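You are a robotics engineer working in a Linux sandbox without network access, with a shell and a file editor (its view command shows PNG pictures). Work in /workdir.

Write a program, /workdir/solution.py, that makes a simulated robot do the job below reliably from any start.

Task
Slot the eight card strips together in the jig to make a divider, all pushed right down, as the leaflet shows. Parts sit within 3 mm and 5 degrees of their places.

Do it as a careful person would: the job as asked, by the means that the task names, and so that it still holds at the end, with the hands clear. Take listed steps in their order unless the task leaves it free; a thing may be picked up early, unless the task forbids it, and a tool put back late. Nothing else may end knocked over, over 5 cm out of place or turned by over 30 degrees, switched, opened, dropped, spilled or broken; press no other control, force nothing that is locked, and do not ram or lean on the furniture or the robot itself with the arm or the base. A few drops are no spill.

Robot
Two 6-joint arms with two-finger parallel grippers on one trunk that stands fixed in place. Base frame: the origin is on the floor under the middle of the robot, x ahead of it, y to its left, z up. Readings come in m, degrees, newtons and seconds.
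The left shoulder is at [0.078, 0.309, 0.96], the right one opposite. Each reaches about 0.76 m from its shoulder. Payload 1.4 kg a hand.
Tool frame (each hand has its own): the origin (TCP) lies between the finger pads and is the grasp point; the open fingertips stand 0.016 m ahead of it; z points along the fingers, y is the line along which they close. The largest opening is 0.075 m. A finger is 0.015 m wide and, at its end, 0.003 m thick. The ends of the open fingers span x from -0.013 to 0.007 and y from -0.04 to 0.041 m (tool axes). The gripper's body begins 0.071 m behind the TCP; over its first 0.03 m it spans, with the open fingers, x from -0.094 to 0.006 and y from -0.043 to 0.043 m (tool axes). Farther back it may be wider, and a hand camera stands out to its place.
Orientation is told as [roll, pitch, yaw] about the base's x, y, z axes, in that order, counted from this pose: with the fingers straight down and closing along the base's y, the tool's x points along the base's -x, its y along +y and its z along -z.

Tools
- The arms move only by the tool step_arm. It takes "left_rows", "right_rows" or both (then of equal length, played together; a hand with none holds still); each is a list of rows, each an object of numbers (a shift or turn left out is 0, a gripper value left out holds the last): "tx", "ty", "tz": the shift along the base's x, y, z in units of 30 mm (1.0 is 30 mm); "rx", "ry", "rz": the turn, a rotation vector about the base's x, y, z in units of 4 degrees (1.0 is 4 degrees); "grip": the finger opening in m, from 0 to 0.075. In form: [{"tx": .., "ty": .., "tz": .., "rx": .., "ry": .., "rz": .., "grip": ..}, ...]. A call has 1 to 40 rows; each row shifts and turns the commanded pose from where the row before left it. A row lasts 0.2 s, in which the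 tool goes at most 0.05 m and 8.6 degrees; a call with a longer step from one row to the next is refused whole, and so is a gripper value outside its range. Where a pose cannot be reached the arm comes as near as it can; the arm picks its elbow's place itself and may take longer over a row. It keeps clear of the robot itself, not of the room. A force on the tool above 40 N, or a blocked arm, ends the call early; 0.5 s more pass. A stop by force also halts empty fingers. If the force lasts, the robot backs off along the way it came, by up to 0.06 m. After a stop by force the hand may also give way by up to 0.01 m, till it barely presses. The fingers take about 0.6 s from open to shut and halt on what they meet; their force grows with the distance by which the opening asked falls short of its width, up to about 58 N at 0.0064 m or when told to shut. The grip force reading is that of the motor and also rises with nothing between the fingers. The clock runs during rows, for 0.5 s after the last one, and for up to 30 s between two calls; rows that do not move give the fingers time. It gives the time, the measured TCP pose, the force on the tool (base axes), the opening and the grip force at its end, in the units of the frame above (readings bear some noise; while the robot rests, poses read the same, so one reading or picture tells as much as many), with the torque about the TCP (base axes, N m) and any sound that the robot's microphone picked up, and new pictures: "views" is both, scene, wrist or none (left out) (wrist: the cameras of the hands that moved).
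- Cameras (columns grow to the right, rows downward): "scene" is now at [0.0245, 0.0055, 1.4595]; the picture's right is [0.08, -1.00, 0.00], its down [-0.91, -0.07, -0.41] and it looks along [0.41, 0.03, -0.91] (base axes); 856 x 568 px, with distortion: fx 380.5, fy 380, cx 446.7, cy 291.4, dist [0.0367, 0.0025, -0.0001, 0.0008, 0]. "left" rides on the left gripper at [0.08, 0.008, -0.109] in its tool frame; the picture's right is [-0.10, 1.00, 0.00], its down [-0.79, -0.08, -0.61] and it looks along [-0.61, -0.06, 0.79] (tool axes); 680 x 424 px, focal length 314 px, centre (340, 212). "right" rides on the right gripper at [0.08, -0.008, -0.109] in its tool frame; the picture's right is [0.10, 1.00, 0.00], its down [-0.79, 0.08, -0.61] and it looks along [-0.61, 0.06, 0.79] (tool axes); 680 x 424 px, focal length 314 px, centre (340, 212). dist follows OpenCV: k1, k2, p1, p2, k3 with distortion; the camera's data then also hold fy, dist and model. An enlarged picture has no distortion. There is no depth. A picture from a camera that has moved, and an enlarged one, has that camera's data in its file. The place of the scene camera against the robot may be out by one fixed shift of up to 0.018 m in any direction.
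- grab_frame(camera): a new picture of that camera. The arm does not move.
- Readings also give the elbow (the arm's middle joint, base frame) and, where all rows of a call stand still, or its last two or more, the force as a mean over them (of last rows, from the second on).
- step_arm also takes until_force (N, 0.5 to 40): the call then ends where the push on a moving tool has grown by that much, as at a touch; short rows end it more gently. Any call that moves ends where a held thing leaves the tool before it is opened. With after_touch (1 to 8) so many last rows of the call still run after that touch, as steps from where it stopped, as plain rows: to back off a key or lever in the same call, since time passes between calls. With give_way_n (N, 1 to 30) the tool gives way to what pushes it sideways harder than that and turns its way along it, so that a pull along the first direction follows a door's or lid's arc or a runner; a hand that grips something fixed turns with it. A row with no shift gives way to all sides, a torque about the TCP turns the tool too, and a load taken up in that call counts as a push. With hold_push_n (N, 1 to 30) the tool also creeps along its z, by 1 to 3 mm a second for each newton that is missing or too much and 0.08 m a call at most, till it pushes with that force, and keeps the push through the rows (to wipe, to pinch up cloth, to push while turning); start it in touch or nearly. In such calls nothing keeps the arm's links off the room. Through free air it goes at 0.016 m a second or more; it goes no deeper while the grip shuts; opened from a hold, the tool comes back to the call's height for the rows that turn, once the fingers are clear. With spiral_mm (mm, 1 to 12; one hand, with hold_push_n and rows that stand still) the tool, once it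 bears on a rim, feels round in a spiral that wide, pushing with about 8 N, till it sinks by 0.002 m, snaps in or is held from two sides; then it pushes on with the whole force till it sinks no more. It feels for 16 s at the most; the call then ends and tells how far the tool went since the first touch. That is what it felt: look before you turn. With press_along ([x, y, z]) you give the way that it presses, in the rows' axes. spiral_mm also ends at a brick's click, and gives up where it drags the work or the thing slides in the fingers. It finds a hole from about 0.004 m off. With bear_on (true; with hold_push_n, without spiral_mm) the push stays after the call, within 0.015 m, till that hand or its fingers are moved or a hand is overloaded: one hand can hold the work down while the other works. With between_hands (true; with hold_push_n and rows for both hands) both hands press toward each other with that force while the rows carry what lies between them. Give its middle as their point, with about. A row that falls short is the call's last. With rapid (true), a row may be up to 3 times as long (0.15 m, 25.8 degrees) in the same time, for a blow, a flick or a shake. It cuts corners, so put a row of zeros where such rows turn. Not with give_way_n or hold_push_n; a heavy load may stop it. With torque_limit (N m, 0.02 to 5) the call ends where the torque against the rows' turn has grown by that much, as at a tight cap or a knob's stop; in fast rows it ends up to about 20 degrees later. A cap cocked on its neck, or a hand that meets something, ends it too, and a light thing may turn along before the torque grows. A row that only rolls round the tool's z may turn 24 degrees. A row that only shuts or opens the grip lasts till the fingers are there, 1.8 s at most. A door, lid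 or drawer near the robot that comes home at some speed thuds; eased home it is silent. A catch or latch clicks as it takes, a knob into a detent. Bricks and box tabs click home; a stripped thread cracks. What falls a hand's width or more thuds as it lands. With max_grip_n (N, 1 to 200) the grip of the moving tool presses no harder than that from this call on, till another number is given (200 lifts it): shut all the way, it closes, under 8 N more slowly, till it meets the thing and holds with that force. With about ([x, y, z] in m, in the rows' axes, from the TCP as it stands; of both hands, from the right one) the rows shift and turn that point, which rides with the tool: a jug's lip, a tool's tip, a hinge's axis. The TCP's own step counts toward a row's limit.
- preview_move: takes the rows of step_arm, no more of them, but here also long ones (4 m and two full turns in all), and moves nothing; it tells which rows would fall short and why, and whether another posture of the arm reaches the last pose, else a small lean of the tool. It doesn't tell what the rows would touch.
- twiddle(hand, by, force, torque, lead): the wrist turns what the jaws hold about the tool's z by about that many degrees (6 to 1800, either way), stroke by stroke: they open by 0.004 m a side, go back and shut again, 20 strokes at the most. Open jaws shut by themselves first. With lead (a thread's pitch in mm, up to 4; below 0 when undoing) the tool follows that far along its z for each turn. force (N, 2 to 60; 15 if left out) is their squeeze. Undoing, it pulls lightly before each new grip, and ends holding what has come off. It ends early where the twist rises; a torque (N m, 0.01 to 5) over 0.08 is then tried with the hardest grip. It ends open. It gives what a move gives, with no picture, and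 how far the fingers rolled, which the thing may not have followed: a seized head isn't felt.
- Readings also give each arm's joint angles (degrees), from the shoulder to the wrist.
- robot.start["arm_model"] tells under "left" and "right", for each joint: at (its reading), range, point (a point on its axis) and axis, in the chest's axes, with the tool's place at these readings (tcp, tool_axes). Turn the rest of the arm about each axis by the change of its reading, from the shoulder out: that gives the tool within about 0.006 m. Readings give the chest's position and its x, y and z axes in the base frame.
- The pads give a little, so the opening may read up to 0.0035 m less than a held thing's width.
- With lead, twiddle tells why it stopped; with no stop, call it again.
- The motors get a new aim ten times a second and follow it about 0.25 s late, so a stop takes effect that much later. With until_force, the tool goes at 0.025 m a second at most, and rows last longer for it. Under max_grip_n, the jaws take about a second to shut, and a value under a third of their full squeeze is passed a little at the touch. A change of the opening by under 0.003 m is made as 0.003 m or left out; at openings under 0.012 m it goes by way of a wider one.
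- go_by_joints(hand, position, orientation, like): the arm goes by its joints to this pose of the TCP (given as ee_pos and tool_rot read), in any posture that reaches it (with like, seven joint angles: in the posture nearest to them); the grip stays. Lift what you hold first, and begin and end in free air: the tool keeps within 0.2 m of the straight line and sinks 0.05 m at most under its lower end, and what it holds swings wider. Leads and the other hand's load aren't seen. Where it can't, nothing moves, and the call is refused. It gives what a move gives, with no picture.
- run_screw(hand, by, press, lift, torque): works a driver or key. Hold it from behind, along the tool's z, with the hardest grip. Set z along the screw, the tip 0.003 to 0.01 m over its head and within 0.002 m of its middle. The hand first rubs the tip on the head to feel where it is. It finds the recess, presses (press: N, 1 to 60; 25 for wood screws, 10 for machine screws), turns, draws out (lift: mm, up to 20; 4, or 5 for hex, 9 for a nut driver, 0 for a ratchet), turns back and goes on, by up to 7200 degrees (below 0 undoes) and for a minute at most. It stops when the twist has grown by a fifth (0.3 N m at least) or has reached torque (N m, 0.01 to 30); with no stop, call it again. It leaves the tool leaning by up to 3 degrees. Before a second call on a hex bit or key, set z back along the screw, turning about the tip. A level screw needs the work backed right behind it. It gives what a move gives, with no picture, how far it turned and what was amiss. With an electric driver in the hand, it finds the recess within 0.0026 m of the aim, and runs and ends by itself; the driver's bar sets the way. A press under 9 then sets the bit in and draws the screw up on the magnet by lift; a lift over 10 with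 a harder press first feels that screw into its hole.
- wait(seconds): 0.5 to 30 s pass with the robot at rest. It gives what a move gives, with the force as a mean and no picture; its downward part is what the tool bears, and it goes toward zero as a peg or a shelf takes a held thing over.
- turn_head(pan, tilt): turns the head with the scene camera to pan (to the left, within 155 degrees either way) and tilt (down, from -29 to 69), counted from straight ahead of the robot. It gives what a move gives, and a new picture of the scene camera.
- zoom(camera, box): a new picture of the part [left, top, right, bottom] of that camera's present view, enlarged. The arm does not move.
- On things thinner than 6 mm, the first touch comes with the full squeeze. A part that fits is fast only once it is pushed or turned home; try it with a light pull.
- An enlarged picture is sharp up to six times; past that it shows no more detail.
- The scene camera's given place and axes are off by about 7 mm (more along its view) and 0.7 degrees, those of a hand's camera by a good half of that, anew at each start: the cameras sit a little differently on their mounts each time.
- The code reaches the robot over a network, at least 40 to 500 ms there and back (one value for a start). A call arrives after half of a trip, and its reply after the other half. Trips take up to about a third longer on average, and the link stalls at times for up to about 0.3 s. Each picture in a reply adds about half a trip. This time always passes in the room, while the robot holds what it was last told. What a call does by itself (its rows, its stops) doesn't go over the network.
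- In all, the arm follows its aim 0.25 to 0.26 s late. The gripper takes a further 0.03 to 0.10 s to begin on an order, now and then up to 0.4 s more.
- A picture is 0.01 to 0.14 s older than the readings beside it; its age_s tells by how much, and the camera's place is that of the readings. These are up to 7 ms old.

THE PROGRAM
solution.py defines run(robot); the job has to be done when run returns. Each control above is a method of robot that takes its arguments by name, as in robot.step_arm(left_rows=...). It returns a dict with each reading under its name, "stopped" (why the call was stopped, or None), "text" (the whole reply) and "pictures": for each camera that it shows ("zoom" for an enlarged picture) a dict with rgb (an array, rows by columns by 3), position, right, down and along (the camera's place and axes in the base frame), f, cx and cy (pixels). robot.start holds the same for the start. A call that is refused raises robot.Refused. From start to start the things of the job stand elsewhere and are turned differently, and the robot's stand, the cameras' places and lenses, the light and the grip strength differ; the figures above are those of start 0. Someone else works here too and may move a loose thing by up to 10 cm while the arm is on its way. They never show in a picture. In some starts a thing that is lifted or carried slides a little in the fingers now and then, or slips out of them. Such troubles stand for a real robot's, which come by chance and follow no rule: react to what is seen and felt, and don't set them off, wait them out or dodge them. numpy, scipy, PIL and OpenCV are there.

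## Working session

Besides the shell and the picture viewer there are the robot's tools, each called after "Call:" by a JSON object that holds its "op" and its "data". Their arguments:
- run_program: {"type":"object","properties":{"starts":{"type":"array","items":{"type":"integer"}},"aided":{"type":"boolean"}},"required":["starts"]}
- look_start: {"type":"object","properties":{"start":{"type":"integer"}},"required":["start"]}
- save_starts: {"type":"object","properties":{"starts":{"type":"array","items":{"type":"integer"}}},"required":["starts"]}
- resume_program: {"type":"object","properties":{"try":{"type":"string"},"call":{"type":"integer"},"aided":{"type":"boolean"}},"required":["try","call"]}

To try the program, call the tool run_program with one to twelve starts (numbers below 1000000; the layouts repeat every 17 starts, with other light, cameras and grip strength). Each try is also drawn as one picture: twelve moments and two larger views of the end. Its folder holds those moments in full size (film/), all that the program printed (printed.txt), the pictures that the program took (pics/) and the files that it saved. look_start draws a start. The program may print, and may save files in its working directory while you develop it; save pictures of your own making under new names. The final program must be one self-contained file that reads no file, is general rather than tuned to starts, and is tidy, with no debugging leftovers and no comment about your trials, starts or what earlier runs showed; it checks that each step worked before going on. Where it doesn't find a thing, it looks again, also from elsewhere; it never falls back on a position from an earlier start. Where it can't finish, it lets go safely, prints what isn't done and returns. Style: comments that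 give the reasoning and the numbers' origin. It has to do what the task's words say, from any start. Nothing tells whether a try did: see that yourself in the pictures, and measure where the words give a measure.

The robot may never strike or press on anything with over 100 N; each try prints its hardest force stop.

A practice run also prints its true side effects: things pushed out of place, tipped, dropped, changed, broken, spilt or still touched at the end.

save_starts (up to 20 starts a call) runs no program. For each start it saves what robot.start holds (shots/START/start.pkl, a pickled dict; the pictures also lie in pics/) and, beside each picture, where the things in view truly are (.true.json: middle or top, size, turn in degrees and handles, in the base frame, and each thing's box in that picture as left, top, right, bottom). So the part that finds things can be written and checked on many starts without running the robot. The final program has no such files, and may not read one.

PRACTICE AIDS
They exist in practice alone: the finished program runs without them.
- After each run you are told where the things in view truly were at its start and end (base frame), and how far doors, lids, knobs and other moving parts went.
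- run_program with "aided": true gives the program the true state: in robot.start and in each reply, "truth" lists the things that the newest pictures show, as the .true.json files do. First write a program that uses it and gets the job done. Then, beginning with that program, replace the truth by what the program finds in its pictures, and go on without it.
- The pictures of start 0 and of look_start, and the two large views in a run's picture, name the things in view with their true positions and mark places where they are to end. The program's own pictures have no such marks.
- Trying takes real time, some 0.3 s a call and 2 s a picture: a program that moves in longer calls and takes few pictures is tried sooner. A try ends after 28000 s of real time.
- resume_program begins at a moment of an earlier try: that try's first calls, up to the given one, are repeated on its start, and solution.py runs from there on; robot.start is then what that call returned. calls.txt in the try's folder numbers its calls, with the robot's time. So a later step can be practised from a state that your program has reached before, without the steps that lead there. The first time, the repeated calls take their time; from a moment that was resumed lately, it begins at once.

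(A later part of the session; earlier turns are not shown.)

```bash
cd /workdir; cat dev/t_reach2.py; head -40 runs/010_start5/log.txt | cut -c1-230
```

```text
import sys
sys.path.insert(0,'dev')
from t_reach import *
LAY.update({0:(( 0.40,-0.045,14),(0.50,0.20,0),(0.47,-0.31,8))})
leans=np.arange(-50,51,5); gxs=np.array([-.055,-.012,0,.012,.055])
G=np.array([[[pose(turn([0,0,1],f))@pose(turn([0,1,0],-l)@R0,[gx,0,0.05]) for f in(0,180)] for gx in gxs] for l in leans])
def feas(h,S,up):
    c=C[h]; m=np.min([margin(c,pose(None,[0,0,dz])@S@G) for dz in up],0)
    return m.max(-1)>3
def best(f,off):
    f=f if off else f[:,1:4]
    l=np.abs(leans)[f.any(1)]
    return l.min() if len(l) else 99
def slots(J,kind): return [J@(pose(None,[0,y,0]) if kind=='lo' else pose(turn([0,0,1],90),[y,0,0])) for y in(-.0825,-.0275,.0275,.0825)]
def direct(j,off):
    J=pose(turn([0,0,1],j[2]),[j[0],j[1],0.752])
    return [best(feas(h,S,(0,up)),off) for kind,h,up in(('lo','left',.045),('up','right',.065)) for S in slots(J,kind)]
def either(j,off):
    J=pose(turn([0,0,1],j[2]),[j[0],j[1],0.752])
    return [min(best(feas(h,S,(0,up)),off) for h in C) for kind,up in(('lo',.045),('up',.065)) for S in slots(J,kind)]
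for k,(j,b,g) in LAY.items():
    res=[]
    for off in(0,1):
        r=min((max(direct((j[0]+0.04*np.cos(a),j[1]+0.04*np.sin(a),j[2]+dy),off)),int(np.degrees(a)),dy) for a in np.radians([120,150,180,210,240]) for dy in(-24,-12,0,12,24))
        res.append(f"direct {list(map(int,direct(j,off)))} either {max(either(j,off))} moved {int(r[0])}")
    print(k,j,' || '.join(res))
[5 4] survey [('jig', '[388.4,-45.0]', np.float64(92.3), '0.89 1006'), ('blue', '[501.9,234.9]', np.float64(168.7), '0.84 1202'), ('grey', '[515.5,-340.7]', np.float64(8.9), '0.72 1242')] 51.1 -3.2 1478.6 -109.7 109.8 -30.1
[8 12] look 1 left blue 0.72(506)/0.83(1092) fing 0.70(119)/0.44(100) dtool 20.4 -18.7 -2.3 -0.9 1.0 0.6 | dstand [0.0,-0.0] 0.0
[11 18] look 2 left jig 0.92(417)/0.85(958) fing 0.71(119)/0.42(83) dtool 2.6 2.1 -1.1 0.4 0.3 0.3 | dstand [-0.0,-0.0] 0.0
[11 18] plan lower -82.5 2 1 1 4 0.24369037520847198
[14 23] look 3 left blue 0.76(556)/0.82(1000) fing 0.63(119)/0.33(94) dtool 0.2 -0.3 -0.6 -0.2 -0.1 0.1 | dstand [0.0,-0.0] -0.0
[17 26] look 4 left blue 0.78(559)/0.78(976) fing 0.51(119)/0.16(92) dtool 0.7 0.4 0.1 -0.2 -0.1 0.0 | dstand [0.0,-0.0] 0.0
[18 28] settle 1 -0.5 -0.8 -0.8 -0.1 0.1 -0.1
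[20 28] look 5 left blue 0.79(609)/0.81(931) fing 0.39(119)/0.27(85) dtool 0.2 1.3 0.2 0.0 0.0 0.2 | dstand [0.0,-0.0] -0.0
[21 31] gripped 0.0011 [-0.4 -0.6 -0.5] err [-0.09  0.49 -0.46  0.8  -0.99  1.2 ] [23.1,-14.1,-1.3]
[22 33] lifted 0.0011 [ 0.8  0.6 -0.9] err [-0.09  0.49 -0.46  0.8  -0.99  1.2 ] [23.1,-14.1,-1.3]
[25 40] look 6 left jig 0.76(273)/0.90(1006) fing 0.54(100)/0.81(27) dtool -0.2 -0.4 0.1 0.7 -0.0 0.4 | dstand [0.0,0.0] -0.0 | held 0.64(58)/0.83(204) 0.3 -0.1 -0.1 -0.1 0.1 0.0
[29 48] settle 4 -1.0 -0.6 -1.9 0.1 0.2 -0.0
[31 48] look 7 left jig 0.70(243)/0.89(917) fing 0.53(100)/0.83(18) dtool 0.8 -0.3 -1.6 -0.4 0.1 -0.3 | dstand [-0.0,-0.0] -0.0 | held 0.70(57)/0.65(194) -0.2 -0.1 -0.1 -0.2 0.1 0.0
[31 48] miss [[0.9,-0.2,31.3],[0.9,-1.0,31.6]]
[33 52] settle 2 0.3 -0.3 -0.0 -0.1 -0.1 0.1
[35 52] look 8 left jig 0.67(244)/0.89(925) fing 0.57(100)/0.84(19) dtool 0.2 0.5 0.4 0.2 0.1 0.0 | dstand [-0.0,-0.0] 0.0 | held 0.74(57)/0.71(189) 0.0 0.1 0.4 0.1 -0.1 0.0
[35 52] miss [[-0.3,0.3,35.8],[-0.3,0.9,35.6]]
[36 56]   down 24 [[0.2,0.9,24.7],[0.2,0.2,24.5]] [-0.6 -0.7 -0.9]
[37 58]   down 15 [[1.7,3.5,22.6],[1.7,3.1,23.8]] [ 2.8 -3.2  3.4]
[38 60]   down 6 [[1.5,3.8,22.0],[1.5,4.7,22.2]] [ 3.2 -3.   6.7]
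[39 63]   down 0 [[1.3,4.0,21.7],[1.3,4.6,21.9]] [ 1.  -1.8  6.6]
[40 66]   down -3 [[1.7,3.7,20.9],[1.7,4.4,21.5]] [ 2.2 -1.2  8.7]
[41 69]   down -6 [[1.6,3.9,20.7],[1.6,4.8,21.6]] [ 0.4 -2.4  8.8]
[43 69] look 9 left jig 0.68(240)/0.89(921) fing 0.55(100)/0.79(14) dtool -0.5 -0.2 1.4 0.2 -0.0 0.1 | dstand [0.1,0.0] 0.0 | held 0.69(55)/0.67(177) -0.5 0.0 0.5 0.0 0.5 0.0
[43 69] miss [[1.1,3.2,23.6],[1.1,4.3,22.4]]
[48 76] look 10 left jig 0.63(327)/0.74(1078) fing 0.58(99)/0.79(33) dtool -1.4 -0.2 0.0 0.3 -0.1 0.1 | dstand [-0.1,-0.1] -0.0
[48 76] miss [[1.0,-0.5,-0.5],[1.0,0.4,-1.0]]
[48 76] plan lower -27.5 2 1 1 0 0.06537283632197158
[51 82] look 11 left blue 0.77(668)/0.85(933) fing 0.71(119)/0.43(99) dtool 0.4 -0.5 -0.4 -0.3 -0.1 -0.0 | dstand [0.0,-0.0] 0.0
[54 84] look 12 left blue 0.77(661)/0.84(944) fing 0.71(119)/0.38(98) dtool 0.4 0.1 0.3 -0.1 0.1 -0.0 | dstand [-0.0,-0.0] 0.0
[57 91] settle 3 -0.1 -0.8 -1.0 0.0 0.1 -0.1
[59 91] look 13 left blue 0.80(606)/0.85(900) fing 0.64(119)/0.34(92) dtool 0.3 1.0 -0.2 -0.0 -0.2 0.1 | dstand [-0.0,0.0] -0.0
[60 93] gripped 0.0011 [-0.2  0.3  0. ] err [ 0.08  0.65 -0.51  0.65 -0.95  1.26] [23.1,-13.1,-0.9]
[61 96] lifted 0.0011 [ 0.8 -0.2  0.4] err [ 0.08  0.65 -0.51  0.65 -0.95  1.26] [23.1,-13.1,-0.9]
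[64 101] look 14 left jig 0.68(307)/0.83(829) fing 0.50(102)/0.30(33) dtool 2.5 -1.6 -2.0 0.3 0.6 -0.3 | dstand [-0.0,0.0] 0.0 | held 0.68(56)/0.47(129) -0.9 -0.1 -3.7 0.0 -0.6 0.2
[66 106] settle 2 -0.2 0.6 -1.5 0.0 0.3 -0.0
[68 106] look 15 left jig 0.60(279)/0.85(755) fing 0.41(99)/0.78(23) dtool -0.5 0.8 0.1 0.2 -0.4 0.5 | dstand [0.0,0.0] -0.0 | held 0.58(53)/0.43(134) -3.3 0.1 3.6 -0.2 0.5 0.0
[68 106] miss [[-4.9,-1.5,38.4],[-4.9,0.3,36.2]]
[72 114] settle 4 1.1 0.2 1.9 -0.3 -0.2 0.1
[74 114] look 16 left jig 0.62(290)/0.85(756) fing 0.41(99)/0.60(25) dtool -0.6 0.2 0.6 0.1 -0.1 0.1 | dstand [-0.0,0.0] 0.0 | held 0.63(59)/0.32(138) -0.7 -0.2 -0.5 -0.2 1.8 -0.1
```

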